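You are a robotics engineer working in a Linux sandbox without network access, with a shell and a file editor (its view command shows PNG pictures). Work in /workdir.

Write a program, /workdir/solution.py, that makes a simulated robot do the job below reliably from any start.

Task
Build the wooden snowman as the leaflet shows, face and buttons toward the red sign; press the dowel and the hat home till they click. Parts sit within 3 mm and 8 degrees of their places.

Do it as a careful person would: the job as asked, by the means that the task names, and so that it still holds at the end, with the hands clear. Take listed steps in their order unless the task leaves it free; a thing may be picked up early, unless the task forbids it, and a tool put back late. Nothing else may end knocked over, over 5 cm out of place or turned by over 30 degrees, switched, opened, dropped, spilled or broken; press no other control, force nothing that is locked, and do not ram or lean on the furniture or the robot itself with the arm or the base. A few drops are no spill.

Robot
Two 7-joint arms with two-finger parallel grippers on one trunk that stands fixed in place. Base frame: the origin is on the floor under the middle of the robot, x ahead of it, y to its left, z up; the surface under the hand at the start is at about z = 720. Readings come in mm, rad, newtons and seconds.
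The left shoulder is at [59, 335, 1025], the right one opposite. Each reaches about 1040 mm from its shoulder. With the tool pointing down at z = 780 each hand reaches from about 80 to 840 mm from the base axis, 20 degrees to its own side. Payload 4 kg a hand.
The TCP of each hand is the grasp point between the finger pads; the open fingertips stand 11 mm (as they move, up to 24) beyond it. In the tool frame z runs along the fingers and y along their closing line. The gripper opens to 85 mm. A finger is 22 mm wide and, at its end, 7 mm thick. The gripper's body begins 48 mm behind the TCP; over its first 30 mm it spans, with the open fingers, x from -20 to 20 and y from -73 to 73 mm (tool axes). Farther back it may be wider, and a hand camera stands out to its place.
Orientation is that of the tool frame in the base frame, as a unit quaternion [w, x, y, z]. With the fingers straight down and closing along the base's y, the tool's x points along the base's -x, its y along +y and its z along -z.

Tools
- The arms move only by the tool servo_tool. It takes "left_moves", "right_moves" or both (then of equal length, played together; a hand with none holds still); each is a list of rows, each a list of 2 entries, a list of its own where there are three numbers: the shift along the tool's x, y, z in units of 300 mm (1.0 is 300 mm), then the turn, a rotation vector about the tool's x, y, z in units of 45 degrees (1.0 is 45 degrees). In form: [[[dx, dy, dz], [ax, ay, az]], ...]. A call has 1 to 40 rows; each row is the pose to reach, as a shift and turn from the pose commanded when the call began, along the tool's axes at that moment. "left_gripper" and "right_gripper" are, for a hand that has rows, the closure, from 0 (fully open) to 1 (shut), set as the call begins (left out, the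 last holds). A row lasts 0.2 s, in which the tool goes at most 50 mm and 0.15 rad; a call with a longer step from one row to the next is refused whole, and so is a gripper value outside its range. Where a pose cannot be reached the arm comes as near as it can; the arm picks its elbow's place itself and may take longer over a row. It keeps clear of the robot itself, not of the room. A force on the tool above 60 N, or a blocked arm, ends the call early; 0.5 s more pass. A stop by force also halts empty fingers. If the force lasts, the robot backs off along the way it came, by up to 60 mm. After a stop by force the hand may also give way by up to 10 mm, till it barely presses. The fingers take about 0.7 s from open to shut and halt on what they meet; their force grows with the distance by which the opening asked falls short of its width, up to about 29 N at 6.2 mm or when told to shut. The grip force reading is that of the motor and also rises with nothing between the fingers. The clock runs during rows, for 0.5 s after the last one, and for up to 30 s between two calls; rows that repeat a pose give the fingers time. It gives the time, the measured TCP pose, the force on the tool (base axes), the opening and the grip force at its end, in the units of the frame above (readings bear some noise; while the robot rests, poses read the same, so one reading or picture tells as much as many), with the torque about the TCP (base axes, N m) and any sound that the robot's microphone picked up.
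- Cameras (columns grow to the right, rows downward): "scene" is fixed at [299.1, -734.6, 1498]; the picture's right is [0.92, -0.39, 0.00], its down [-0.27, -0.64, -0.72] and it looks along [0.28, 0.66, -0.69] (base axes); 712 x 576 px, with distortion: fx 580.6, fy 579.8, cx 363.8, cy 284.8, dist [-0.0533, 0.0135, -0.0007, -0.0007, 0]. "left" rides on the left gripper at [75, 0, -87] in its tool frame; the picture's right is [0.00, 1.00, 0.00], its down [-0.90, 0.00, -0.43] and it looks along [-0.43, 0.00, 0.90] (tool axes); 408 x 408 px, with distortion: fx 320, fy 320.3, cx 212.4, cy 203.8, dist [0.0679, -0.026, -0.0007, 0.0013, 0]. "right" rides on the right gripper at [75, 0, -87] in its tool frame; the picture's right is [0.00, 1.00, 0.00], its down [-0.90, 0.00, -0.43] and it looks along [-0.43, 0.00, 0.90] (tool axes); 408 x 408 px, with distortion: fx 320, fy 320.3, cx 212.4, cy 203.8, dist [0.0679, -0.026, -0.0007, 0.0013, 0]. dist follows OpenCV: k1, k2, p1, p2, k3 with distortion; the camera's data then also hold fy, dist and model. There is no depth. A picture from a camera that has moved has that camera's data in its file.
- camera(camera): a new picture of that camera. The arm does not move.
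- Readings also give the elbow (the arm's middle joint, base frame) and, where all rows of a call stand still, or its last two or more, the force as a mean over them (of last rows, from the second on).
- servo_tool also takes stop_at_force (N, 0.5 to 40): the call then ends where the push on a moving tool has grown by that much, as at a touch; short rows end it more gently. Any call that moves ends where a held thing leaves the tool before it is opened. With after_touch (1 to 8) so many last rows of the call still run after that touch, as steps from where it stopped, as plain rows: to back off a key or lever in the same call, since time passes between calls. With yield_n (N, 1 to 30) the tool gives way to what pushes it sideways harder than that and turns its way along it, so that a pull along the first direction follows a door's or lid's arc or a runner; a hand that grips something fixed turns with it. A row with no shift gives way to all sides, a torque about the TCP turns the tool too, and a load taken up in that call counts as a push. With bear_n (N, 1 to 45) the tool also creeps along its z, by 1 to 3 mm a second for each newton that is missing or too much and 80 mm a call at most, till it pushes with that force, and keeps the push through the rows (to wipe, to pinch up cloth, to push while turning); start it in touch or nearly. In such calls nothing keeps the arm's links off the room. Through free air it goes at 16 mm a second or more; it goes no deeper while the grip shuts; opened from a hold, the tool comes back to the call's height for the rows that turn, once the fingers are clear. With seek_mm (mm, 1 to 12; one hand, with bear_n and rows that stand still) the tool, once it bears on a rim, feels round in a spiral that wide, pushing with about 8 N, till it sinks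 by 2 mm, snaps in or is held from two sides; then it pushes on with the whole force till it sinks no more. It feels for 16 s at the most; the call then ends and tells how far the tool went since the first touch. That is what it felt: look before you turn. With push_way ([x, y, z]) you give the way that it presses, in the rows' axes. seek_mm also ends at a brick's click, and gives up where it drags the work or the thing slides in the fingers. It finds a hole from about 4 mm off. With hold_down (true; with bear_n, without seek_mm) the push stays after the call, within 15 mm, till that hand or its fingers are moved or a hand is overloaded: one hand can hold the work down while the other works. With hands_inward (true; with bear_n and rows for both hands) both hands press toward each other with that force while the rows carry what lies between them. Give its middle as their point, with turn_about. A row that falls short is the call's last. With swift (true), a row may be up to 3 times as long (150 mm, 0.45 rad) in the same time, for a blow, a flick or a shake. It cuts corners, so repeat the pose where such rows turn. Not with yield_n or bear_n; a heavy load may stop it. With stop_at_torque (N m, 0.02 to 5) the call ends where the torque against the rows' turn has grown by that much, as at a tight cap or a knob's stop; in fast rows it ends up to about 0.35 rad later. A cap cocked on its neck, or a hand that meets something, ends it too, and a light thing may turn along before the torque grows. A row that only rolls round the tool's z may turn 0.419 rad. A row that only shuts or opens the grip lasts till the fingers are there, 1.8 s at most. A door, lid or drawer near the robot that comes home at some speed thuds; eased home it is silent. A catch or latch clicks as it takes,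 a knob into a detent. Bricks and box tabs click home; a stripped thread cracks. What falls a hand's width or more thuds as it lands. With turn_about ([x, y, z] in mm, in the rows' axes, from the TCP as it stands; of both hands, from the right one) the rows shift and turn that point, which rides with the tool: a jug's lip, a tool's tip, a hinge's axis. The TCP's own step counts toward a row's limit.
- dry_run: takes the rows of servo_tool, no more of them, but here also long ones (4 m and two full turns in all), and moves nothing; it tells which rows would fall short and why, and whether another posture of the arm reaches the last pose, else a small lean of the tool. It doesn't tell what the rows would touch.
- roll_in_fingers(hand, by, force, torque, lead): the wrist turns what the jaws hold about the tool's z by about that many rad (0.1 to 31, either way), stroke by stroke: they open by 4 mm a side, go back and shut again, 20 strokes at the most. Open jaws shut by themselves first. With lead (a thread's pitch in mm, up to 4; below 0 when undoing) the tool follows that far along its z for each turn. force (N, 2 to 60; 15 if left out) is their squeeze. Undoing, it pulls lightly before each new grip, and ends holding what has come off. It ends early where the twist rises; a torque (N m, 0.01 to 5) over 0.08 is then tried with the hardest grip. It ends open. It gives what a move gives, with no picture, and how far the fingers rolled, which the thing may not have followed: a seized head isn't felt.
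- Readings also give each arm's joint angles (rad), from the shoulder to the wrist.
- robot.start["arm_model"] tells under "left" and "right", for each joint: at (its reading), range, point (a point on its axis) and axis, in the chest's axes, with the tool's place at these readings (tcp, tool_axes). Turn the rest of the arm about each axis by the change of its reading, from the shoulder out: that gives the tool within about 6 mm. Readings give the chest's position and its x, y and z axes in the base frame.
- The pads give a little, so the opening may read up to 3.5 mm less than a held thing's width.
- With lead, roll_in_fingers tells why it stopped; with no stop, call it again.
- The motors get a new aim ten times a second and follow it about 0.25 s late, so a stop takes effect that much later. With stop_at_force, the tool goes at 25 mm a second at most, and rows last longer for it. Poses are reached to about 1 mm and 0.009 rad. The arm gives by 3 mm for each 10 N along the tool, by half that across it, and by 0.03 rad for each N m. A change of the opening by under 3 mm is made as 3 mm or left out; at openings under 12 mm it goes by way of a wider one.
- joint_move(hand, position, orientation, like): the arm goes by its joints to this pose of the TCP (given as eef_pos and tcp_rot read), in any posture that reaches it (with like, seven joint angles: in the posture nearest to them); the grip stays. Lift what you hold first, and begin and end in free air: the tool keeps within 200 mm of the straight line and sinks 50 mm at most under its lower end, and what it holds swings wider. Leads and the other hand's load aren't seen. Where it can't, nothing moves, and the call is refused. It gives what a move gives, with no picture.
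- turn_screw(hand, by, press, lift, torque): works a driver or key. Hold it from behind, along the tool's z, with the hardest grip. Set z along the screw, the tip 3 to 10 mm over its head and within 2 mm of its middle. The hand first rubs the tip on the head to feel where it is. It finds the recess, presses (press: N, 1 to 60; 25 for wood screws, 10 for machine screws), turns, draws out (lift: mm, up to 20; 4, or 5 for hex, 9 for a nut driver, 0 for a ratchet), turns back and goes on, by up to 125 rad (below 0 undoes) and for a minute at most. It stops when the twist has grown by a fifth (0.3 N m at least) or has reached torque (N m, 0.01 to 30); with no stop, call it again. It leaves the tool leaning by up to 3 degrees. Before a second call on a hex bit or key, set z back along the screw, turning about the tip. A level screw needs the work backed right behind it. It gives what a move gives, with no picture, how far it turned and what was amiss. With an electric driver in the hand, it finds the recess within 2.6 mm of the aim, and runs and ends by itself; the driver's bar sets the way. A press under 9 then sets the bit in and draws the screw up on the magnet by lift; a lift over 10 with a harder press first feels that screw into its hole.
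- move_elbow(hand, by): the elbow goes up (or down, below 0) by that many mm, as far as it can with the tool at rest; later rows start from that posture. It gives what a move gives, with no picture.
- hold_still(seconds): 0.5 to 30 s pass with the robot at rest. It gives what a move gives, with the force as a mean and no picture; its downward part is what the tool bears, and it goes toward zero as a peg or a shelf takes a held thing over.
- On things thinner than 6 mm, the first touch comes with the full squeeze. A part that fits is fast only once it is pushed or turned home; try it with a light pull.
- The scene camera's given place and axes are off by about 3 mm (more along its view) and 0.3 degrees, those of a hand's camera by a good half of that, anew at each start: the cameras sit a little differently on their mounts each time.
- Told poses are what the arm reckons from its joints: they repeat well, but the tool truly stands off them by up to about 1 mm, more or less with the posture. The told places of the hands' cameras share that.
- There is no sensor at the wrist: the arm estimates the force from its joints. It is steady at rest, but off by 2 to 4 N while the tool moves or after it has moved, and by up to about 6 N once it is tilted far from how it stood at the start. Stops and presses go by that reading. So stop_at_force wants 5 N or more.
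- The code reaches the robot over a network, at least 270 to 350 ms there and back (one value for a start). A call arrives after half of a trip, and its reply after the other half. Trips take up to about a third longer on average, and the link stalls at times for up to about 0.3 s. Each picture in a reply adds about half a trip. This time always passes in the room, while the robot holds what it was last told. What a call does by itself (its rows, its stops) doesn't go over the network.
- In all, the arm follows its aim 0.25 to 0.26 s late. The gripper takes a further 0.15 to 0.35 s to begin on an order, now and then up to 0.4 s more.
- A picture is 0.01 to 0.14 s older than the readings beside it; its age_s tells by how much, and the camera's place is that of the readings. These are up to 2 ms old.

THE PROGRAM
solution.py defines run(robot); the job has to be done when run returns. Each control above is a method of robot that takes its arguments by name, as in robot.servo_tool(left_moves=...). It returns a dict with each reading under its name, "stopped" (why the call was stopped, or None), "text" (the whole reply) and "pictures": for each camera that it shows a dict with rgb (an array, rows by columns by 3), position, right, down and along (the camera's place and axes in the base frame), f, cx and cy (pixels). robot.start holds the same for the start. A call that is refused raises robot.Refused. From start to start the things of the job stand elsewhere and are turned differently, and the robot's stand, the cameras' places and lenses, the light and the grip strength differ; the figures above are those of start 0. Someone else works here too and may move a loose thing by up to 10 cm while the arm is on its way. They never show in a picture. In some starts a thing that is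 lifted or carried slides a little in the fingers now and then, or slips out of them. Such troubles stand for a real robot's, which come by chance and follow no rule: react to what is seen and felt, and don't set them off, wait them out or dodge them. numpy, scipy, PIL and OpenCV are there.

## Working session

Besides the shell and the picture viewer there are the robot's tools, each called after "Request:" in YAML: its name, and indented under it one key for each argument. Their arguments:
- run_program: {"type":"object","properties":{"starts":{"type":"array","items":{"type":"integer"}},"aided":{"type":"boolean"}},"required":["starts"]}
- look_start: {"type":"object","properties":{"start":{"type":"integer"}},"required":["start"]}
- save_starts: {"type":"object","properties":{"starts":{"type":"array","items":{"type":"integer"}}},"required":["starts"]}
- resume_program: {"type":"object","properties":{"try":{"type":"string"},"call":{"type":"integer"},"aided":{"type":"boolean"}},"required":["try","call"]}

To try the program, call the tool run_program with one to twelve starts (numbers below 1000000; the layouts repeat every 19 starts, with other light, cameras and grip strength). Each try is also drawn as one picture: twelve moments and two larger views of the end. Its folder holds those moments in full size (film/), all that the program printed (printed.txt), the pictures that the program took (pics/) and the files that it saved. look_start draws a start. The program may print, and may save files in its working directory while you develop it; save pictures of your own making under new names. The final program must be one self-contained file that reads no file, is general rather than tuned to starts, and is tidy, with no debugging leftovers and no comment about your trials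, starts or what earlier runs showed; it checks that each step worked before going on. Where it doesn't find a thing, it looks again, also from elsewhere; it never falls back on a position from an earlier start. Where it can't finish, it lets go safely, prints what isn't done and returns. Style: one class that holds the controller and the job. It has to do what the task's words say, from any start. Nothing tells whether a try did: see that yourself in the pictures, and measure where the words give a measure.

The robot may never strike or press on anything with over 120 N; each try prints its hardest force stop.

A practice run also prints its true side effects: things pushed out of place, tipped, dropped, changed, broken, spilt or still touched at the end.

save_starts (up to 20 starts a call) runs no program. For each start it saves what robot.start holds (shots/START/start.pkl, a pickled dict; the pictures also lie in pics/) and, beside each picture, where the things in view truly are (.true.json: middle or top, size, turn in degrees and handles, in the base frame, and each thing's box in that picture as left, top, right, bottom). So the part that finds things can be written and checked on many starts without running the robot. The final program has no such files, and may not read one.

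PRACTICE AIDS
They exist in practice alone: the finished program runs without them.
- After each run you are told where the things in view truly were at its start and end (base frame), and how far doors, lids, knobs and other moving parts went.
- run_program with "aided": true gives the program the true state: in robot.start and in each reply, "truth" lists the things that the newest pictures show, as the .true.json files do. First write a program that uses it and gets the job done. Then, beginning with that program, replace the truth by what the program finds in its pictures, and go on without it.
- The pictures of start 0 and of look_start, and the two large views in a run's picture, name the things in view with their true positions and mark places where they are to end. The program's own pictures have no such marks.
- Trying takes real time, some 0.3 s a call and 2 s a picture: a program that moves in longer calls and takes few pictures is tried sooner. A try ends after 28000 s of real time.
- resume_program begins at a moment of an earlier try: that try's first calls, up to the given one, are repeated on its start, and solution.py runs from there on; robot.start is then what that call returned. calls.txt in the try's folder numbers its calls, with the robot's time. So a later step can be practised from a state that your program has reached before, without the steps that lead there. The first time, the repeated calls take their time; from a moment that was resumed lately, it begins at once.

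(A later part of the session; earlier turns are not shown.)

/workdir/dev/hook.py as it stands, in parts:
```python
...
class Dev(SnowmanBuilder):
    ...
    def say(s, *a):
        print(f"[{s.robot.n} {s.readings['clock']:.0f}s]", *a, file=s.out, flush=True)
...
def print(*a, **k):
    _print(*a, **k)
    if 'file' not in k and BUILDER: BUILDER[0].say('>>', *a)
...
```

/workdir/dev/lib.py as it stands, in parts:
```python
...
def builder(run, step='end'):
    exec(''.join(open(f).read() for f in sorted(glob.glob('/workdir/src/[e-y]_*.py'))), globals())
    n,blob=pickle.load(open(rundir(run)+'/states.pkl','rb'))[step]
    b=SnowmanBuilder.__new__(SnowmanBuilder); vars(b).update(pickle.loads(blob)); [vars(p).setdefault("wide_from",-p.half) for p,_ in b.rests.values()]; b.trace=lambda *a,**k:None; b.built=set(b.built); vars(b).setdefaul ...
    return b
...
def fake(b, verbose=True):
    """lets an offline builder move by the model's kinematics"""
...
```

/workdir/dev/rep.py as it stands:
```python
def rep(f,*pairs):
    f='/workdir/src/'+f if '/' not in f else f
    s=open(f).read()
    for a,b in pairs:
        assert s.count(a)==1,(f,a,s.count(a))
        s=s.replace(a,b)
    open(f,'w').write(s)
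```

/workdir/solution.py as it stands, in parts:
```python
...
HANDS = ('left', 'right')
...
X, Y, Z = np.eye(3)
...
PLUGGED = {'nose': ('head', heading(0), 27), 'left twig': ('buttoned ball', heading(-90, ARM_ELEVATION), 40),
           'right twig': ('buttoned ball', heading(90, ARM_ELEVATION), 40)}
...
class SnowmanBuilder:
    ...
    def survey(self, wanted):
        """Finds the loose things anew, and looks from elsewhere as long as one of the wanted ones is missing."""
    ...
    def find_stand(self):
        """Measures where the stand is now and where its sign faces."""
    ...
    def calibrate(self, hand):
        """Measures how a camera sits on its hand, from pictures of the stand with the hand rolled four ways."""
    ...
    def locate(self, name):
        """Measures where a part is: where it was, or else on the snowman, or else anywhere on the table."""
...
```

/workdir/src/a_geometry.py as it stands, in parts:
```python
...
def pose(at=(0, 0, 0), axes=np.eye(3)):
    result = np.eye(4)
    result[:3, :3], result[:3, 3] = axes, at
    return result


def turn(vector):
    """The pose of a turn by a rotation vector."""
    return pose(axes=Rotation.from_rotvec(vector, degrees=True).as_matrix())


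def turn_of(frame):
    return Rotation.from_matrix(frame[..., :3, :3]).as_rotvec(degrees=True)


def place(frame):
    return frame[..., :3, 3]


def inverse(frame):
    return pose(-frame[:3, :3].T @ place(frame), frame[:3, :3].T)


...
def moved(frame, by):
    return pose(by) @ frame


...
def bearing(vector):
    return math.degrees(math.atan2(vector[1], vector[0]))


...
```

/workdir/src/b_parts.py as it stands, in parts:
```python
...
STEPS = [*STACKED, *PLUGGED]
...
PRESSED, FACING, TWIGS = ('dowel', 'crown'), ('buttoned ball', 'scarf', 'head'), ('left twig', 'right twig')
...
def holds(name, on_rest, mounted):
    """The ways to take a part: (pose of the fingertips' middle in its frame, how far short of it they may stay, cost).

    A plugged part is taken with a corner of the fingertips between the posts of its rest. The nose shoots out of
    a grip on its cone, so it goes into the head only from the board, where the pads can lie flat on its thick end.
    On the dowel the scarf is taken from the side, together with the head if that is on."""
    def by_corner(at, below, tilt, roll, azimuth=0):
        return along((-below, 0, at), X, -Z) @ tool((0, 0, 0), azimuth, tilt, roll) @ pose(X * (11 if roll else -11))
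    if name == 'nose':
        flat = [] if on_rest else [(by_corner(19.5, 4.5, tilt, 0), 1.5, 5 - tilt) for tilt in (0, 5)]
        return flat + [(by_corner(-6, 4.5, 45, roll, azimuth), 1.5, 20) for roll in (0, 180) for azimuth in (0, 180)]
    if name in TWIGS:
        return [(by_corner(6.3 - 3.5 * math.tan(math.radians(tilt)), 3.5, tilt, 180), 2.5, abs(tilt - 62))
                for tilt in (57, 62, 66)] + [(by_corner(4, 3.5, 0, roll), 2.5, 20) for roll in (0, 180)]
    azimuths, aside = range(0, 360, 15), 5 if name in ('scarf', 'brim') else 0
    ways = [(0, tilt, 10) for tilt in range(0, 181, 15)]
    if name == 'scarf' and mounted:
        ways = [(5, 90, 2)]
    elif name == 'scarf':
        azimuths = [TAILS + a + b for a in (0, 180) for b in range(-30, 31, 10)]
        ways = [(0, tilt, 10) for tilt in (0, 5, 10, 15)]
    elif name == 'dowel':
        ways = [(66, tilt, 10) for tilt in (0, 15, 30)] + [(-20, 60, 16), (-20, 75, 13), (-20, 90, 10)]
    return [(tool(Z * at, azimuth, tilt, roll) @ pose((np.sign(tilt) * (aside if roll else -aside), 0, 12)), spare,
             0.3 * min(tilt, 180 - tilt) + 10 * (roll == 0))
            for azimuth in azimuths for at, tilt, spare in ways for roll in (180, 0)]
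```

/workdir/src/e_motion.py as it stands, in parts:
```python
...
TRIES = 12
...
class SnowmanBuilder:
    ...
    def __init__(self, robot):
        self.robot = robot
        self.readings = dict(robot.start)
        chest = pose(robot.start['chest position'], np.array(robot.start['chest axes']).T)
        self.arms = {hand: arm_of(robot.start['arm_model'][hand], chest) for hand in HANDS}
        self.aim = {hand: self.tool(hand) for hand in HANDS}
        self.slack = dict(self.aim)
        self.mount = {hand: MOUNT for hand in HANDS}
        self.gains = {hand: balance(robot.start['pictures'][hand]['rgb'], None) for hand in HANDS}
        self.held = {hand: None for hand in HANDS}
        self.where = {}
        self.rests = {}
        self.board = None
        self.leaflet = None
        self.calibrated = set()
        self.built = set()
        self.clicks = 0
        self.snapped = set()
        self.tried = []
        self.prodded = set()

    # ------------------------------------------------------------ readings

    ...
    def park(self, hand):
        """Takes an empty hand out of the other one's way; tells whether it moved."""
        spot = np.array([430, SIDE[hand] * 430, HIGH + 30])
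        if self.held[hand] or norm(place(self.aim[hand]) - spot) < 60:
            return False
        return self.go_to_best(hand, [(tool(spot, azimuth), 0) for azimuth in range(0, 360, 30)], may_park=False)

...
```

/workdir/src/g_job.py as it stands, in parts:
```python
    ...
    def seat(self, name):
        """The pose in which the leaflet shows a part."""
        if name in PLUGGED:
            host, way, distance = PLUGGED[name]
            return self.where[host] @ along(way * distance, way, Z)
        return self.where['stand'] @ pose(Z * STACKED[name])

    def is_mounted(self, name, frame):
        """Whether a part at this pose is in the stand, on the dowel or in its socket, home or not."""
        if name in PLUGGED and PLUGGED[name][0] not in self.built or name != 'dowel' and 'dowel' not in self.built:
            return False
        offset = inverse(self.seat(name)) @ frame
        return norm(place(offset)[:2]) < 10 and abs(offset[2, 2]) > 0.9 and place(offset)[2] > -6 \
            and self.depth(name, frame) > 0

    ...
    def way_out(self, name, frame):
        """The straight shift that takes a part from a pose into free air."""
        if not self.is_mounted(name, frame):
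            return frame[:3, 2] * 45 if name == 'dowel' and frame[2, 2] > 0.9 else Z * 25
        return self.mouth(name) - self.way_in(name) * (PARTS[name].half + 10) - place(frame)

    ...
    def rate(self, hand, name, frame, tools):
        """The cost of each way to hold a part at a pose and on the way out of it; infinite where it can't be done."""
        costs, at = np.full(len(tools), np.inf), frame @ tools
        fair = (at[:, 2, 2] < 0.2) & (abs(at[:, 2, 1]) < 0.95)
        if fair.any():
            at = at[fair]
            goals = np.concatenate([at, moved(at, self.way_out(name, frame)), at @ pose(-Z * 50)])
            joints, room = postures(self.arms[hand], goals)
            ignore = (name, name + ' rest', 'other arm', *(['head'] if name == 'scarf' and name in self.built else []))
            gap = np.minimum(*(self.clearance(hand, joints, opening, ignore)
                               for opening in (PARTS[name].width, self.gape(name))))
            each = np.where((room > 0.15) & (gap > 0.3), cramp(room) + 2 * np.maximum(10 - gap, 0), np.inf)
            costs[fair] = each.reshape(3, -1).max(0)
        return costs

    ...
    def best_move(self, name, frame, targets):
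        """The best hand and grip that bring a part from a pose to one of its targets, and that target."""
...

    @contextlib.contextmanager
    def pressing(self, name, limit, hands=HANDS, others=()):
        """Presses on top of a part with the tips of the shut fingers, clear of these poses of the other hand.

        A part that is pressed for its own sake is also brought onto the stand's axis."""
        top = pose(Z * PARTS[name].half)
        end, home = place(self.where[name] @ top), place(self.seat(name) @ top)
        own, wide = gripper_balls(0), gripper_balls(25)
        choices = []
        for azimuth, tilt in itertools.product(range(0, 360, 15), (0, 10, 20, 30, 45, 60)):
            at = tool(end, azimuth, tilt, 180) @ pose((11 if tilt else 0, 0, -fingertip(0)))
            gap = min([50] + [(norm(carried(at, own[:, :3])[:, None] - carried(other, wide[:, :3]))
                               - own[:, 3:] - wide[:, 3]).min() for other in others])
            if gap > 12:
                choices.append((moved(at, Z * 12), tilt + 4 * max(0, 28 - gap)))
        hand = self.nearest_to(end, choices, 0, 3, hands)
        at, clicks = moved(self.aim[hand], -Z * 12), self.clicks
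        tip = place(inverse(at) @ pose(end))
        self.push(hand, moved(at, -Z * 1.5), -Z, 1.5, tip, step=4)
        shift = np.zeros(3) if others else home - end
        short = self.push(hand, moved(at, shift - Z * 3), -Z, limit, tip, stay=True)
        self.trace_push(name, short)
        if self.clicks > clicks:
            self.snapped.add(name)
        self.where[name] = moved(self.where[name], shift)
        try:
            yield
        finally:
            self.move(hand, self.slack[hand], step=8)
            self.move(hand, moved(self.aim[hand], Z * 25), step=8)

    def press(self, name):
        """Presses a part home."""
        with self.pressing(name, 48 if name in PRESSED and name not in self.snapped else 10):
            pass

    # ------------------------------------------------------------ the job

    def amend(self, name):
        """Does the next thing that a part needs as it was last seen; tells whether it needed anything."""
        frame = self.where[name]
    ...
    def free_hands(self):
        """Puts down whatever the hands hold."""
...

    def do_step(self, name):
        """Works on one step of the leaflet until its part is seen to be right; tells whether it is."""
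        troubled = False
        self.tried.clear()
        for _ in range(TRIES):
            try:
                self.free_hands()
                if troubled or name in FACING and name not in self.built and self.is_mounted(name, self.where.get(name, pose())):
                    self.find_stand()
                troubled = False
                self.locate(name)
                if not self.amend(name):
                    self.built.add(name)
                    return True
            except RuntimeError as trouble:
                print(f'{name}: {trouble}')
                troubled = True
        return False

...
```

```bash
cd /workdir && sed -n 250,285p src/g_job.py; cat dev/build.sh; cat dev/hook.py; cat dev/x2.py dev/x6.py; cat dev/t_a.py; cat dev/lib.py
```

```text
            elif share > 0.6:
                self.set_stand(seen)
        return True

    def sight(self, hand, attitude=pose()):
        """Measures the held part and what it goes onto or into; if need be from elsewhere, or after a search."""
        load = self.held[hand]
        for attempt, least in enumerate((0.78, 0.72, 0.66, 0.6)):
            if attempt == 2:
                self.go(hand, moved(load.taken_at, Z * 120))
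                self.find_stand()
            self.hover(hand, self.seat(load.name) @ attitude, attempt % 2)
            view = self.picture(hand)
            if self.see_load(hand, view) <= 0.45 and load.name in STACKED:
                raise RuntimeError(f'cannot see how the {load.name} sits in the fingers')
            view = covered(view, solids_of(PARTS[load.name], view.tool @ load.grip), 4)
            if self.see_host(HOSTS[load.name], view, least):
                return
        raise RuntimeError(f'cannot see the {HOSTS[load.name]}')

    def insert(self, hand, target):
        """Brings the held part onto the dowel or into the stand, trying around the place seen if it meets the rim."""
        load = self.held[hand]
        name, attitude = load.name, inverse(self.seat(load.name)) @ target
        tight = name in PRESSED
        for ahead, aside in ((0, 0), (1.3, 0), (-1.3, 0), (0, 1.3), (0, -1.3), (2.6, 0), (-2.6, 0), (0, 0)):
            self.sight(hand, attitude)
            target, way = self.seat(name) @ attitude, self.way_in(name)
            home = target @ inverse(load.grip)
            across = home[:3, 1]
            entry = moved(home, self.way_out(name, target) + aside * across + ahead * np.cross(across, way))
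            lead = place(inverse(home) @ moved(target, way * PARTS[name].half))
            self.move(hand, moved(entry, -way * 3), step=12)
            self.push(hand, moved(entry, way * 16), way, 8 if tight else 4, lead)
            if PARTS[name].soft and (self.see_load(hand, self.picture(hand)) < 0.6
                                     or (self.tool(hand) @ load.grip)[2, 2] < 0.97):
#!/bin/bash
# build.sh            -> final program ; build.sh X.py -> dev program
cd /workdir
if [ -z "$1" ]; then cat src/*.py > solution.py; else cat $(ls src/*.py | grep -v z_run) dev/hook.py "$@" > solution.py; fi
python -c "import ast;ast.parse(open('solution.py').read())" && wc -l solution.py


# ================= DEV HOOK =================
import pickle, time, traceback, sys
np.set_printoptions(suppress=True, linewidth=200, precision=2)
class Spy:
    def __init__(s, robot):
        s._r = robot; s.start = robot.start; s.Refused = robot.Refused; s.n = 0; s.truth = robot.start.get('truth'); s.pic = None; s.calls = []
    def __getattr__(s, name):
        f = getattr(s._r, name)
        def g(**k):
            s.n += 1
            try: r = f(**k)
            except s.Refused as e:
                print('   REFUSED', name, str(e)[:200]); raise
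            if 'truth' in r and name == 'camera': s.truth = r['truth']
            if name == 'camera': s.pic = r['pictures'][k['camera']]
            else:
                extra = [l for l in r['text'].split('\n') if not l.startswith(('left', 'right', 'chest', 'clock', 'stopped', 'truth'))]
                if extra or r['stopped']: BUILDER[0].say('   CALL', name, r['stopped'], [e[:200] for e in extra])
            s.calls.append((s.n, name, {a: (len(b) if a.endswith('moves') else b) for a, b in k.items()}, BUILDER[0].aim.copy(), sys._getframe(3).f_code.co_name, {a: b for a, b in r.items() if a not in ('pictures', 'text', 'truth')}))
            return r
        return g
TRUE={'large ball':'large ball','buttoned ball':'buttoned ball','scarf':'felt scarf','head':'snowman head','brim':'hat brim','nose':'carrot nose','dowel':'long dowel','crown':'hat crown','stand':'log stand','left twig':'twig arm','right twig':'twig arm'}
class Dev(SnowmanBuilder):
    def __init__(s, robot):
        s.log = []; s.tag = ''; s.out = open('trace.txt', 'w'); s.states = {}
        super().__init__(robot)
    def say(s, *a):
        print(f"[{s.robot.n} {s.readings['clock']:.0f}s]", *a, file=s.out, flush=True)
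    def picture(s, hand):
        v = super().picture(hand)
        f = sys._getframe(1); tag = s.tag or (f.f_back if f.f_code.co_name == 'look' else f).f_code.co_name
        s.log.append(dict(tag=tag, n=s.robot.n, hand=hand, pic=s.robot.pic, tool=v.tool, mount=s.mount[hand], opening=s.opening(hand), gains=s.gains[hand], truth=s.robot.truth, where=dict(s.where), built=list(s.built), held={h: l and dict(vars(l)) for h, l in s.held.items()}, joints=s.joints(hand), fits=[]))
        v.log = s.log[-1]
        return v
    def true(s, name):
        return [t for t in (s.robot.truth or []) if name in t['name']]
    def trace(s, name, frame, share, lead, views, model=None):
        views[-1].log['fits'].append((name, frame, share, vars(model) if model else None))
        T = sorted(s.true(TRUE[name]), key=lambda t: norm(np.array(t['centre']) - place(frame)))
        tr = ''
        if T:
            t = T[0]; c = np.array(t['centre'], float) - (Z * 7 if name == 'stand' else 0)
            yaw = bearing(frame[:3, 2]) if name in PLUGGED else bearing(frame[:3, 0]) + 90
            tr = f"err {(place(frame) - c).round(1)} yaw {wrapped(yaw - t['yaw']):.1f} truetilt {t['tilt']}"
        s.say(sys._getframe(1).f_code.co_name, name, views[-1].hand[0], len(views), place(frame).round(1), f"az {bearing(frame[:3, 0]):.1f} tilt {math.degrees(math.acos(np.clip(frame[2, 2], -1, 1))):.1f} share {share:.2f} lead {lead:.1f}", tr)
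    def trace_push(s, name, short):
        s.say('  pushed', name, f'short {short:.1f} clicks {s.clicks}')
    def trace_plan(s, name, p):
        d = lambda T: f"az {bearing(T[:3, 2]):.0f} tilt {math.degrees(math.acos(np.clip(-T[2, 2], -1, 1))):.0f} camaz {bearing(T[:3, 0]):.0f}"
        s.say('PLAN', name, p.hand, f'cost {p.cost:.0f}', 'pick', d(s.where[name] @ inverse(p.grip)), 'put', d(p.target @ inverse(p.grip)), place(p.target).round(), f'yaw {bearing(p.target[:3, 0]):.0f}', 'grip', place(p.grip).round(1))
    def do_step(s, name):
        s.states[name + "'" * (name in s.states)] = (s.robot.n, pickle.dumps({k: v for k, v in vars(s).items() if k not in ('robot', 'log', 'out', 'states', 'tag')}))
        s.say('=== STEP', name)
        ok = super().do_step(name)
        s.say('=== DONE' if ok else '=== FAILED', name)
        s.dump()
        return ok
    def dump(s):
        s.states['end'] = (s.robot.n, pickle.dumps({k: v for k, v in vars(s).items() if k not in ('robot', 'log', 'out', 'states', 'tag')}))
        pickle.dump(s.log, open('log.pkl', 'wb')); pickle.dump(s.robot.calls, open('calls.pkl', 'wb')); pickle.dump(s.states, open('states.pkl', 'wb'))
_print = print
def print(*a, **k):
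    _print(*a, **k)
    if 'file' not in k and BUILDER: BUILDER[0].say('>>', *a)
BUILDER = []
def make(robot, state=None):
    if state is None: b = Dev(Spy(robot))
    else:
        import base64
        b = Dev.__new__(Dev); b.robot = Spy(robot); b.log = []; b.tag = ''; b.out = open('trace.txt', 'w'); b.states = {}
        vars(b).update(pickle.loads(base64.b64decode(state)))
        b.built = set(b.built); vars(b).setdefault('tried', []); vars(b).setdefault('prodded', set()); [vars(p).setdefault('wide_from', -p.half) for p, _ in b.rests.values()]
    BUILDER[:] = [b]
    return b
TRIES = 7
def run(robot):
    b = make(robot)
    try:
        b.build()
    finally:
        b.dump()
TRIES = 6
def run(robot):
    b = make(robot, STATE)
    try:
        print(list(itertools.dropwhile(b.do_step, [n for n in STEPS if n not in b.built])) or b.review())
    finally:
        b.dump()
exec(open('/workdir/dev/lib.py').read())
for r in ('41:25','41:21'):
  b=fake(builder(r)); 
  fr=b.where['scarf']=b.seat('scarf')@turn(Z*-14)
  tools,costs=b.grasps('scarf',fr); print(len(tools))
  for T in tools:
    at=fr@T
    if at[2,0]<0 or abs(bearing(at[:3,2]))>32: continue
    out=[]
    for op in (36.5,56):
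      for A in (at, at@pose(-Z*50), moved(at,b.way_out('scarf',fr))):
        B=gripper_balls(op); P=carried(A,B[:,:3])
        g={n:(distance_from(PARTS[n],f,P)-B[:,3]).min() for n,f in b.where.items() if n not in('scarf','head')}
        k=min(g,key=g.get); out.append(f'{k[:7]} {g[k]:.1f}')
    print(round(bearing(at[:3,2])),out,[postures(b.arms[h],[at,at@pose(-Z*50)])[1].round(2) for h in HANDS])
import pickle,glob,sys,time,json
for _f in sorted(glob.glob('/workdir/src/[a-d]_*.py')): exec(compile(open(_f).read(),_f,'exec'))
sys.path.insert(0,'/workdir/dev')
from mont import mont
np.set_printoptions(suppress=True,linewidth=200,precision=2)
def campose(p): return pose(p['position'],Rotation.from_matrix(np.column_stack([p['right'],p['down'],p['along']])).as_matrix())
def tl(r,h): return campose(r['pictures'][h])@inverse(MOUNT) if h+'_eef_pos' not in r else pose(r[h+'_eef_pos'],Rotation.from_quat(r[h+'_tcp_rot'],scalar_first=True).as_matrix())
def oldviews(run):
    return {t:make_view(r['pictures'][c],c,tl(r,c),MOUNT,r.get(c+'_gripper_width',85),np.ones(3)) for t,c,r in pickle.load(open(glob.glob(f'/workdir/runs/{run}*')[0]+'/log.pkl','rb')) if c!='scene'}
def overlay(view,items,size=380,zoom=None,showfree=False):
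    """items: (part,frame)"""
    P=[project(view,carried(T,outline(p,T,view)[0])) for p,T in items]
    A=np.concatenate(P); H,W=view.free.shape; A=A[(A>0).all(1)&(A<W).all(1)]
    if not len(A): A=np.array([[0,0],[W,H]])
    c=(A.min(0)+A.max(0))/2; z=zoom or size/(np.ptp(A,axis=0).max()+24)
    M=np.array([[z,0,size/2-z*c[0]],[0,z,size/2-z*c[1]]])
    src=view.image*(1 if not showfree else (0.6+0.4*view.free[...,None]))
    im=cv2.warpAffine(np.clip(src,0,255).astype(np.uint8),M,(size,size),flags=cv2.INTER_CUBIC)
    for p in P:
        for u in p@M[:,:2].T+M[:,2]: cv2.circle(im,tuple(int(x) for x in (u*16).round()),14,(0,255,0),-1,cv2.LINE_AA,4)
    return im
def rundir(run):
    run=str(run)
    if '/' in run: return run
    r,_,st=run.partition(':')
    if r=='-': r=sorted(glob.glob('/workdir/runs/*'))[-1].split('/')[-1][:3]
    return sorted(glob.glob(f'/workdir/runs/{int(r):03d}_start{st or "*"}'))[0]
def load(run): return pickle.load(open(rundir(run)+'/log.pkl','rb'))
def mkview(e,mount=None):
    g=balance(e['pic']['rgb'],e['gains'])
    return make_view(e['pic'],e['hand'],e['tool'],e['mount'] if mount is None else mount,e['opening'],g)
def u8(a): return np.clip(a,0,255).astype(np.uint8)
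NAMES={'large ball':'large ball','buttoned ball':'buttoned ball','felt scarf':'scarf','snowman head':'head','hat brim':'brim','carrot nose':'nose','long dowel':'dowel','hat crown':'crown','log stand':'stand'}
def truth_poses(truth):
    out={}
    for t in truth:
        c=np.array(t['centre'],float); n=NAMES.get(t['name'])
        if t['name']=='twig arm': n='left twig' if t['yaw']>0 else 'right twig'
        if n is None: continue
        T=pose(c)@turn(Z*(t['yaw']-90))
        if t['tilt']>170: T=T@turn(X*180)
        if n in('nose','left twig','right twig'): T=along(c,heading(t['yaw']),Z)
        if n=='stand': T[2,3]-=7; out['sign']=T@SIGN_AT
        if n=='brim': T[2,3]+=.5
        if n=='scarf': T=T@pose((4.5,2.5,0))
        out[n]=T
    return out
RUNS=['8:0']+[f'9:{k}' for k in (2,3,5,7,8,9,11,12,15,16,17)]
def alltruth(L):
    o={}
    for e in L: o={**truth_poses(e['truth']),**o}
    return o
def builder(run, step='end'):
    exec(''.join(open(f).read() for f in sorted(glob.glob('/workdir/src/[e-y]_*.py'))), globals())
    n,blob=pickle.load(open(rundir(run)+'/states.pkl','rb'))[step]
    b=SnowmanBuilder.__new__(SnowmanBuilder); vars(b).update(pickle.loads(blob)); [vars(p).setdefault("wide_from",-p.half) for p,_ in b.rests.values()]; b.trace=lambda *a,**k:None; b.built=set(b.built); vars(b).setdefault('tried',[])
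    return b
def at_call(run, n, step='end'):
    """an offline builder as it stood after call n (things as at the last picture before it)"""
    b=builder(run, step)
    for k,name,kw,aim,fn,r in pickle.load(open(rundir(run)+'/calls.pkl','rb')):
        if k<=n: b.readings.update(r)
    e=[e for e in load(run) if e['n']<=n][-1]
    b.where=dict(e['where']); b.built=set(e['built']); b.held={h:l and Record(**l) for h,l in e['held'].items()}
    b.aim={h:b.tool(h) for h in HANDS}
    b.trace_push=b.trace_plan=b.trace
    return b
def fake(b, verbose=True):
    """lets an offline builder move by the model's kinematics"""
    def put(hand, T, j):
        b.aim[hand]=T; b.readings[hand+'_eef_pos']=place(T); b.readings[hand+'_tcp_rot']=np.roll(Rotation.from_matrix(T[:3,:3]).as_quat(),1); b.readings[hand+'_joint angles']=j
    def servo(hand, path, opening=None, **k):
        j=followed(b.arms[hand], b.joints(hand), path)
        if verbose: print('   servo',hand,len(path),opening,place(path[-1]).round(), 'FAIL' if j is None else f'clear {b.clearance(hand,j,opening).min():.1f}')
        if j is None: return False
        put(hand,path[-1],j[-1])
        if opening is not None: b.readings[hand+'_gripper_width']=opening
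        return True
    def swing(hand,goal,posture):
        if verbose: print('   swing',hand,place(goal).round())
        put(hand,goal,posture); return True
    b.servo=servo; b.swing_over=swing; b.prodded=getattr(b,'prodded',set()); b.trace_push=b.trace_plan=b.trace
    return b
```

```bash
cd /workdir && cat dev/sum.sh dev/tr.sh dev/yaws.py dev/state.py dev/pick.py dev/rep.py; ls; ls dev; ls tries 2>/dev/null | tail -20; nproc
```

```text
#!/bin/bash
# sum.sh run : troubles, plans per step and pushes for each start
for d in /workdir/runs/$(printf %03d $1)_start*; do s=${d##*start}; echo "== $s (layout $((s%19)))  $(tail -1 $d/trace.txt | cut -c1-60)"
/workdir/dev/tr.sh $1 $s | grep "pushed" | awk '{printf "%s:%s ", substr($4,1,2), $(NF-2)}'; echo
/workdir/dev/tr.sh $1 $s | grep "PLAN" | awk '{printf "%s ", substr($4,1,4)}'; echo
/workdir/dev/tr.sh $1 $s | grep ">>\|thud\|stopped" | grep -v "snowman is built" | cut -c1-120; done
#!/bin/bash
# tr.sh run start [from-step]
f=$(ls -d /workdir/runs/$(printf %03d $1)_start$2)/trace.txt
if [ -n "$3" ]; then sed -n "/=== STEP $3/,\$p" $f; else cat $f; fi | sed 's/  */ /g; s/\[ /[/g; s/ \]/]/g; s/ lead \(0.0\|inf\)//; s/truetilt/tt/; s/share /s/; s/CALL servo_tool//; s/; the commanded.*//' | cut -c1-150
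# yaws.py run:start : true yaws and places as the job goes on (only changes)
exec(open('/workdir/dev/lib.py').read())
L=load(sys.argv[1]); last={}
for e in L:
    out=[]
    for t in e['truth'] or []:
        n=NAMES.get(t['name'])
        if n in ('stand','buttoned ball','scarf','head','crown') and (n=='stand' or t['centre'][2]>790):
            v=(t['centre'][0],t['centre'][1],t['yaw'] if n!='crown' else 0)
            if n not in last or abs(np.subtract(v,last[n])).max()>1.5: out.append(f"{n} {v[0]:.0f},{v[1]:.0f} y{v[2]:.0f}"); last[n]=v
    if out: print(e['n'],e['tag'],[f[0] for f in e['fits']][:1],'|',' | '.join(out))
# state.py run step -> writes dev/_state.py, prints call number
exec(open('/workdir/dev/lib.py').read())
import base64
n,blob=pickle.load(open(rundir(sys.argv[1])+'/states.pkl','rb'))[sys.argv[2]]
open('/workdir/dev/_state.py','w').write(f"STATE = {base64.b64encode(blob)!r}\n"); print(rundir(sys.argv[1]),'call',n)
# pick.py run:start,n [run:start,n ...] : overlays of the logged fits at these calls; 'f' suffix = full picture
exec(open('/workdir/dev/lib.py').read())
ims=[];lab=[];C={}
for a in sys.argv[1:]:
    r,n=a.split(','); full=n.endswith('f'); n=int(n.rstrip('f'))
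    if r not in C: C[r]=load(r)
    e=min(C[r],key=lambda e:abs(e['n']-n)); v=mkview(e)
    fits=[(Record(**f[3]) if f[3] else PARTS[f[0]],f[1]) for f in e["fits"] if f[0]!="stand" or len(e["fits"])==1]
    if fits and not full: ims.append(overlay(v,fits,400))
    else:
        im=cv2.resize(u8(v.image),(400,400),interpolation=cv2.INTER_AREA)
        for p,T in fits:
            for u in project(v,carried(T,outline(p,T,v)[0]))*400/408: cv2.circle(im,tuple(int(x) for x in (u*16).round()),8,(0,255,0),-1,cv2.LINE_AA,4)
        ims.append(im)
    lab.append(f"{r} {e['n']} {e['hand'][0]} {e['tag']} "+' '.join(f'{f[0][:4]}{f[2]:.2f}' for f in e['fits']))
mont(ims,'/workdir/v/a.png',min(4,len(ims)),1,lab)
def rep(f,*pairs):
    f='/workdir/src/'+f if '/' not in f else f
    s=open(f).read()
    for a,b in pairs:
        assert s.count(a)==1,(f,a,s.count(a))
        s=s.replace(a,b)
    open(f,'w').write(s)
dev
pics
runs
shots
solution.py
src
start0
v
_state.py
base.py
base2.py
build.sh
calls.py
camlib.py
dowels.pkl
e1.py
e2.py
e3.py
e4.py
e5.py
e6.py
fits.py
hook.py
lib.py
mont.py
pick.py
rep.py
show.py
src_backup_031
src_backup_038
src_backup_041
state.py
sum.sh
t_a.py
t_cal.py
t_cal2.py
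t_col.py
t_crown.py
t_det.py
t_dowel.py
t_fit.py
t_kin.py
t_mount.py
t_plan.py
t_s.py
t_slide.py
t_soft.py
t_steady.py
t_twig.py
t_w.py
t_watch.py
tr.sh
x1.py
x2.py
x3.py
x4.py
x5.py
x6.py
x7.py
yaws.py
2
```

```bash
cd /workdir && cat > /tmp/e1.py <<'EOF'
exec(open('/workdir/dev/rep.py').read())
rep('b_parts.py',("        ways = [(5, 90, 2)]\n","        ways = [(5, tilt, 2) for tilt in (75, 82, 90)]\n"))
rep('g_job.py',("            goals = np.concatenate([at, moved(at, self.way_out(name, frame)), at @ pose(-Z * 50)])\n",
"            out = Z if name in self.built else self.way_out(name, frame)\n            goals = np.concatenate([at, moved(at, out), at @ pose(-Z * 50)])\n"))
EOF
python /tmp/e1.py && cat > dev/t_a.py <<'EOF'
exec(open('/workdir/dev/lib.py').read())
d = lambda T: f"az {bearing(T[:3, 2]):.0f} tilt {math.degrees(math.acos(np.clip(-T[2, 2], -1, 1))):.0f} camaz {bearing(T[:3, 0]):.0f}"
for r in sorted(glob.glob('/workdir/runs/041_start*')):
  b=fake(builder(r),False)
  if not b.built.issuperset(STEPS): continue
  for nm in FACING:
   for yaw in (-25,-14,-6,6,14,25):
    keep=b.where[nm]
    b.where[nm]=b.seat(nm)@turn(Z*yaw)
    try:
        p=b.best_move(nm,b.where[nm],b.seats)
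        print(r[-7:],nm,yaw,'NONE' if p.cost==np.inf else (p.hand,round(p.cost),d(b.where[nm]@inverse(p.grip)),round(turn_of(inverse(b.seat(nm))@p.target)[2]),place(p.grip).round(1)))
    finally: b.where[nm]=keep
EOF
time python dev/t_a.py
```

```text
start21 buttoned ball -25 ('right', 105, 'az 80 tilt 90 camaz 131', 0, array([-0.,  0., 10.]))
start21 buttoned ball -14 ('right', 65, 'az 91 tilt 90 camaz 142', 0, array([-0.,  0., 10.]))
start21 buttoned ball -6 ('right', 61, 'az 99 tilt 90 camaz 150', 0, array([-0.,  0., 10.]))
start21 buttoned ball 6 ('left', 62, 'az -99 tilt 90 camaz -48', 0, array([ 0.,  0., 10.]))
start21 buttoned ball 14 ('right', 64, 'az 104 tilt 90 camaz 155', 0, array([ 0., -0., 10.]))
start21 buttoned ball 25 NONE
start21 scarf -25 ('left', 81, 'az -10 tilt 75 camaz -10', 0, array([-9.8, -0. , 12.6]))
start21 scarf -14 ('left', 68, 'az -14 tilt 75 camaz -14', 0, array([-9.8, -0. , 12.6]))
start21 scarf -6 ('left', 68, 'az -6 tilt 75 camaz -6', 0, array([-9.8, -0. , 12.6]))
start21 scarf 6 ('left', 66, 'az 6 tilt 75 camaz 6', 0, array([-9.8, -0. , 12.6]))
start21 scarf 14 ('left', 70, 'az -1 tilt 75 camaz -1', 0, array([-9.8, -0. , 12.6]))
start21 scarf 25 ('left', 73, 'az 10 tilt 75 camaz 10', 0, array([-9.8, -0. , 12.6]))
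start21 head -25 ('left', 73, 'az -10 tilt 75 camaz -10', 0, array([-0. ,  0. , 11.1]))
start21 head -14 ('left', 63, 'az -14 tilt 75 camaz -14', 0, array([-0. , -0. , 11.1]))
start21 head -6 ('left', 63, 'az -6 tilt 75 camaz -6', 0, array([-0. , -0. , 11.1]))
start21 head 6 ('left', 60, 'az -9 tilt 90 camaz 42', 0, array([ 0. ,  0. , 11.1]))
start21 head 14 ('left', 63, 'az -1 tilt 75 camaz -1', 0, array([-0. ,  0. , 11.1]))
start21 head 25 ('left', 63, 'az 10 tilt 75 camaz 10', 0, array([-0. ,  0. , 11.1]))
start23 buttoned ball -25 NONE
start23 buttoned ball -14 ('right', 88, 'az 76 tilt 90 camaz 127', 0, array([ 0., -0., 10.]))
start23 buttoned ball -6 ('left', 66, 'az -96 tilt 90 camaz -45', 0, array([ 0., -0., 10.]))
start23 buttoned ball 6 ('right', 67, 'az 96 tilt 90 camaz 147', 0, array([ 0., -0., 10.]))
start23 buttoned ball 14 ('right', 94, 'az 89 tilt 90 camaz 140', 0, array([ 0.,  0., 10.]))
start23 buttoned ball 25 ('right', 90, 'az 100 tilt 90 camaz 151', 0, array([ 0.,  0., 10.]))
start23 scarf -25 ('left', 74, 'az -10 tilt 75 camaz -10', 0, array([-9.8, -0. , 12.6]))
start23 scarf -14 ('left', 69, 'az -14 tilt 75 camaz -14', 0, array([-9.8, -0. , 12.6]))
start23 scarf -6 ('left', 66, 'az -6 tilt 82 camaz -6', 0, array([-10.,  -0.,  12.]))
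start23 scarf 6 ('left', 65, 'az 6 tilt 82 camaz 6', 0, array([-10.,  -0.,  12.]))
start23 scarf 14 ('left', 68, 'az 14 tilt 75 camaz 14', 0, array([-9.8, -0. , 12.6]))
start23 scarf 25 NONE
start23 head -25 ('left', 62, 'az -10 tilt 75 camaz -10', 0, array([-0. ,  0. , 11.1]))
start23 head -14 ('left', 62, 'az -14 tilt 75 camaz -14', 0, array([-0. , -0. , 11.1]))
start23 head -6 ('left', 62, 'az -6 tilt 75 camaz -6', 0, array([-0. , -0. , 11.1]))
start23 head 6 ('left', 61, 'az -9 tilt 90 camaz 42', 0, array([ 0. ,  0. , 11.1]))
start23 head 14 ('left', 62, 'az -1 tilt 75 camaz -1', 0, array([-0. ,  0. , 11.1]))
start23 head 25 ('left', 62, 'az 10 tilt 75 camaz 10', 0, array([-0. ,  0. , 11.1]))
start25 buttoned ball -25 NONE
start25 buttoned ball -14 ('right', 63, 'az 91 tilt 90 camaz 142', 0, array([-0.,  0., 10.]))
start25 buttoned ball -6 ('right', 62, 'az 99 tilt 90 camaz 150', 0, array([-0.,  0., 10.]))
start25 buttoned ball 6 ('left', 61, 'az -99 tilt 90 camaz -48', 0, array([ 0.,  0., 10.]))
start25 buttoned ball 14 ('left', 66, 'az -91 tilt 90 camaz -40', 0, array([ 0.,  0., 10.]))
start25 buttoned ball 25 NONE
start25 scarf -25 ('right', 107, 'az -10 tilt 82 camaz -10', 0, array([-10.,  -0.,  12.]))
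start25 scarf -14 ('right', 81, 'az -14 tilt 75 camaz -14', 0, array([-9.8, -0. , 12.6]))
start25 scarf -6 ('right', 73, 'az -6 tilt 75 camaz -6', 0, array([-9.8, -0. , 12.6]))
start25 scarf 6 ('right', 78, 'az 6 tilt 75 camaz -174', 0, array([ 9.8, -0. , 12.6]))
start25 scarf 14 ('right', 83, 'az -1 tilt 75 camaz -1', 0, array([-9.8, -0. , 12.6]))
start25 scarf 25 ('right', 79, 'az 10 tilt 75 camaz 10', 0, array([-9.8, -0. , 12.6]))
start25 head -25 ('right', 82, 'az -10 tilt 75 camaz -10', 0, array([-0. ,  0. , 11.1]))
start25 head -14 ('right', 71, 'az -14 tilt 75 camaz -14', 0, array([-0. , -0. , 11.1]))
start25 head -6 ('right', 65, 'az -6 tilt 75 camaz -6', 0, array([-0. , -0. , 11.1]))
start25 head 6 ('right', 70, 'az 6 tilt 75 camaz 6', 0, array([-0. , -0. , 11.1]))
start25 head 14 ('right', 73, 'az -1 tilt 75 camaz -1', 0, array([-0. ,  0. , 11.1]))
start25 head 25 ('right', 72, 'az 10 tilt 75 camaz 10', 0, array([-0. ,  0. , 11.1]))
start28 buttoned ball -25 ('right', 108, 'az 80 tilt 90 camaz 131', 0, array([-0.,  0., 10.]))
start28 buttoned ball -14 ('right', 67, 'az 91 tilt 90 camaz 142', 0, array([-0.,  0., 10.]))
start28 buttoned ball -6 ('right', 63, 'az 99 tilt 90 camaz 150', 0, array([-0.,  0., 10.]))
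start28 buttoned ball 6 ('left', 62, 'az -99 tilt 90 camaz -48', 0, array([ 0.,  0., 10.]))
start28 buttoned ball 14 ('left', 66, 'az -91 tilt 90 camaz -40', 0, array([ 0.,  0., 10.]))
start28 buttoned ball 25 NONE
start28 scarf -25 ('left', 81, 'az -10 tilt 75 camaz -10', 0, array([-9.8, -0. , 12.6]))
start28 scarf -14 ('left', 66, 'az -14 tilt 75 camaz -14', 0, array([-9.8, -0. , 12.6]))
start28 scarf -6 ('left', 66, 'az -6 tilt 75 camaz -6', 0, array([-9.8, -0. , 12.6]))
start28 scarf 6 ('left', 65, 'az 6 tilt 75 camaz 6', 0, array([-9.8, -0. , 12.6]))
start28 scarf 14 ('left', 68, 'az -1 tilt 75 camaz -1', 0, array([-9.8, -0. , 12.6]))
start28 scarf 25 ('left', 72, 'az 10 tilt 75 camaz 10', 0, array([-9.8, -0. , 12.6]))
start28 head -25 ('left', 73, 'az -10 tilt 75 camaz -10', 0, array([-0. ,  0. , 11.1]))
start28 head -14 ('left', 62, 'az -14 tilt 75 camaz -14', 0, array([-0. , -0. , 11.1]))
start28 head -6 ('left', 62, 'az -6 tilt 75 camaz -6', 0, array([-0. , -0. , 11.1]))
start28 head 6 ('left', 59, 'az -9 tilt 90 camaz 42', 0, array([ 0. ,  0. , 11.1]))
start28 head 14 ('left', 62, 'az -1 tilt 75 camaz -1', 0, array([-0. ,  0. , 11.1]))
start28 head 25 ('left', 62, 'az 10 tilt 75 camaz 10', 0, array([-0. ,  0. , 11.1]))
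start30 buttoned ball -25 ('right', 110, 'az 80 tilt 90 camaz 131', 0, array([-0.,  0., 10.]))
start30 buttoned ball -14 ('left', 66, 'az -104 tilt 90 camaz -53', 0, array([ 0., -0., 10.]))
start30 buttoned ball -6 ('right', 64, 'az 99 tilt 90 camaz 150', 0, array([-0.,  0., 10.]))
start30 buttoned ball 6 ('left', 55, 'az -99 tilt 90 camaz -48', 0, array([ 0.,  0., 10.]))
start30 buttoned ball 14 ('left', 60, 'az -91 tilt 90 camaz -40', 0, array([ 0.,  0., 10.]))
start30 buttoned ball 25 NONE
start30 scarf -25 ('left', 78, 'az -10 tilt 75 camaz -10', 0, array([-9.8, -0. , 12.6]))
start30 scarf -14 ('left', 70, 'az -14 tilt 75 camaz -14', 0, array([-9.8, -0. , 12.6]))
start30 scarf -6 ('left', 67, 'az -6 tilt 75 camaz -6', 0, array([-9.8, -0. , 12.6]))
start30 scarf 6 ('left', 68, 'az 6 tilt 75 camaz 6', 0, array([-9.8, -0. , 12.6]))
start30 scarf 14 ('left', 75, 'az 14 tilt 75 camaz 14', 0, array([-9.8, -0. , 12.6]))
start30 scarf 25 NONE
start30 head -25 ('left', 71, 'az -10 tilt 75 camaz -10', 0, array([-0. ,  0. , 11.1]))
start30 head -14 ('left', 63, 'az -14 tilt 75 camaz -14', 0, array([-0. , -0. , 11.1]))
start30 head -6 ('left', 63, 'az -6 tilt 75 camaz -6', 0, array([-0. , -0. , 11.1]))
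start30 head 6 ('left', 62, 'az -9 tilt 90 camaz 42', 0, array([ 0. ,  0. , 11.1]))
start30 head 14 ('left', 64, 'az -1 tilt 75 camaz -1', 0, array([-0. ,  0. , 11.1]))
start30 head 25 ('left', 64, 'az 10 tilt 75 camaz 10', 0, array([-0. ,  0. , 11.1]))
start32 buttoned ball -25 NONE
start32 buttoned ball -14 ('right', 96, 'az 74 tilt 90 camaz 125', 0, array([ 0., -0., 10.]))
start32 buttoned ball -6 ('left', 59, 'az -98 tilt 90 camaz -47', 0, array([ 0., -0., 10.]))
start32 buttoned ball 6 ('left', 62, 'az -86 tilt 90 camaz -35', 0, array([ 0., -0., 10.]))
start32 buttoned ball 14 ('right', 100, 'az 102 tilt 90 camaz 153', 0, array([ 0., -0., 10.]))
start32 buttoned ball 25 ('right', 97, 'az 98 tilt 90 camaz 149', 0, array([ 0.,  0., 10.]))
start32 scarf -25 NONE
start32 scarf -14 ('left', 70, 'az -16 tilt 75 camaz -16', 0, array([-9.8, -0. , 12.6]))
start32 scarf -6 ('left', 65, 'az -8 tilt 75 camaz -8', 0, array([-9.8, -0. , 12.6]))
start32 scarf 6 ('left', 67, 'az 4 tilt 75 camaz 4', 0, array([-9.8, -0. , 12.6]))
start32 scarf 14 ('left', 79, 'az 12 tilt 82 camaz 12', 0, array([-10.,  -0.,  12.]))
start32 scarf 25 NONE
start32 head -25 ('left', 63, 'az -12 tilt 75 camaz -12', 0, array([-0. ,  0. , 11.1]))
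start32 head -14 ('left', 63, 'az -16 tilt 75 camaz -16', 0, array([-0. , -0. , 11.1]))
start32 head -6 ('left', 63, 'az -8 tilt 75 camaz -8', 0, array([-0. , -0. , 11.1]))
start32 head 6 ('left', 60, 'az -11 tilt 90 camaz 40', 0, array([ 0. ,  0. , 11.1]))
start32 head 14 ('left', 63, 'az 12 tilt 75 camaz 12', 0, array([-0. , -0. , 11.1]))
start32 head 25 ('left', 63, 'az 8 tilt 75 camaz 8', 0, array([-0. ,  0. , 11.1]))
start36 buttoned ball -25 ('right', 105, 'az 80 tilt 90 camaz 131', 0, array([-0.,  0., 10.]))
start36 buttoned ball -14 ('left', 72, 'az -104 tilt 90 camaz -53', 0, array([ 0., -0., 10.]))
start36 buttoned ball -6 ('right', 64, 'az 99 tilt 90 camaz 150', 0, array([-0.,  0., 10.]))
start36 buttoned ball 6 ('left', 59, 'az -99 tilt 90 camaz -48', 0, array([ 0.,  0., 10.]))
start36 buttoned ball 14 ('left', 66, 'az -91 tilt 90 camaz -40', 0, array([ 0.,  0., 10.]))
start36 buttoned ball 25 NONE
start36 scarf -25 ('left', 78, 'az -10 tilt 75 camaz -10', 0, array([-9.8, -0. , 12.6]))
start36 scarf -14 ('left', 70, 'az -14 tilt 75 camaz -14', 0, array([-9.8, -0. , 12.6]))
start36 scarf -6 ('left', 68, 'az -6 tilt 75 camaz -6', 0, array([-9.8, -0. , 12.6]))
start36 scarf 6 ('left', 69, 'az 6 tilt 75 camaz 6', 0, array([-9.8, -0. , 12.6]))
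start36 scarf 14 ('left', 70, 'az -1 tilt 75 camaz -1', 0, array([-9.8, -0. , 12.6]))
start36 scarf 25 ('left', 73, 'az 10 tilt 75 camaz 10', 0, array([-9.8, -0. , 12.6]))
start36 head -25 ('left', 72, 'az -10 tilt 75 camaz -10', 0, array([-0. ,  0. , 11.1]))
start36 head -14 ('left', 63, 'az -14 tilt 75 camaz -14', 0, array([-0. , -0. , 11.1]))
start36 head -6 ('left', 63, 'az -6 tilt 75 camaz -6', 0, array([-0. , -0. , 11.1]))
start36 head 6 ('left', 61, 'az -9 tilt 90 camaz 42', 0, array([ 0. ,  0. , 11.1]))
start36 head 14 ('left', 64, 'az -1 tilt 75 camaz -1', 0, array([-0. ,  0. , 11.1]))
start36 head 25 ('left', 64, 'az 10 tilt 75 camaz 10', 0, array([-0. ,  0. , 11.1]))
real	1m14.997s
user	1m13.998s
sys	0m0.578s
```

```bash
cd /workdir && cat > /tmp/e2.py <<'EOF'
exec(open('/workdir/dev/rep.py').read())
rep('e_motion.py',("        self.prodded = set()\n","        self.prodded = set()\n        self.troubled = False\n"))
s=open('/workdir/src/g_job.py').read()
i=s.index("    def do_step(self, name):")
s=s[:i]+'''    @contextlib.contextmanager
    def attempt(self, what):
        """Reports whatever goes wrong inside instead of passing it on."""
        try:
            yield
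        except Exception as trouble:
            print(f'{what}: {trouble}')
            self.troubled = True

    def do_step(self, name):
        """Works on one step of the leaflet until its part is seen to be right; tells whether it is."""
        self.tried.clear()
        for _ in range(TRIES):
            with self.attempt(name):
                self.free_hands()
                just_put_on = name not in self.built and self.is_mounted(name, self.where.get(name, pose()))
                if self.troubled or name in FACING and just_put_on:
                    self.find_stand()
                self.troubled = False
                self.locate(name)
                if not self.amend(name):
                    self.built.add(name)
                    return True
        return False

    def prepare(self):
        """Finds the things and gets to know the cameras; tells whether it could."""
        for _ in range(4):
            with self.attempt('first look'):
                self.where.clear()
                self.survey(['stand'])
                for hand in HANDS:
                    if hand not in self.calibrated:
                        self.calibrate(hand)
                return True
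        return False

    def review(self):
        """Looks the snowman over and rights what has turned, leans or has come loose; tells what stays wrong."""
        with self.attempt('stand'):
            self.find_stand()
        wrong = [name for name in (*FACING, 'crown') if not self.do_step(name)]
        for name in PLUGGED:
            self.built.discard(name)
            if not self.do_step(name):
                wrong.append(name)
        return wrong

    def build(self):
        undone = list(STEPS)
        if self.prepare():
            undone = list(itertools.dropwhile(self.do_step, STEPS)) or self.review()
        with self.attempt('letting go'):
            self.free_hands()
        for hand in HANDS:
            with self.attempt(f'{hand} hand'):
                self.park(hand)
        print('Not done: ' + ', '.join(undone) if undone else 'The snowman is built.')
'''
open('/workdir/src/g_job.py','w').write(s)
rep('/workdir/dev/hook.py',("    def dump(s):\n","""    @contextlib.contextmanager
    def attempt(s, what):
        with super().attempt(what):
            try: yield
            except RuntimeError: raise
            except Exception:
                s.say('>> BUG', traceback.format_exc()); raise
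    def dump(s):
"""),("vars(b).setdefault('prodded', set());","vars(b).setdefault('prodded', set()); vars(b).setdefault('troubled', False);"))
EOF
python /tmp/e2.py && grep -n "self.trace" src/*.py && cat > dev/build.sh <<'EOF'
#!/bin/bash
# build.sh            -> final program ; build.sh X.py -> dev program
cd /workdir
if [ -z "$1" ]; then cat src/*.py | grep -v "^ *self\.trace" > solution.py; else cat $(ls src/*.py | grep -v z_run) dev/hook.py "$@" > solution.py; fi
python -c "import ast;ast.parse(open('solution.py').read())" && wc -l solution.py
EOF
dev/build.sh dev/x2.py; python -m pyflakes solution.py 2>&1 | head
```

```text
src/f_look.py:164:            self.trace(name, frame, share, lead, views)
src/g_job.py:147:        self.trace(name, seen, share, 0, [view])
src/g_job.py:199:        self.trace(load.name, seen, share, 0, [view], part)
src/g_job.py:242:            self.trace(name, seen, share, 0, [view], model)
src/g_job.py:289:            self.trace_push(name, 6 - self.depth(name, self.tool(hand) @ load.grip))
src/g_job.py:296:                self.trace_push(name, -self.depth(name, self.tool(hand) @ load.grip))
src/g_job.py:318:        self.trace(host, seen, share, 0, [view], sides)
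src/g_job.py:339:            self.trace_push(name, -reached())
src/g_job.py:369:        self.trace_push('nose', self.opening(hand))
src/g_job.py:390:        self.trace_push('twigs', short)
src/g_job.py:418:        self.trace_plan(name, plan)
src/g_job.py:459:        self.trace_push(name, short)
1947 solution.py
python3.13: No module named pyflakes
```

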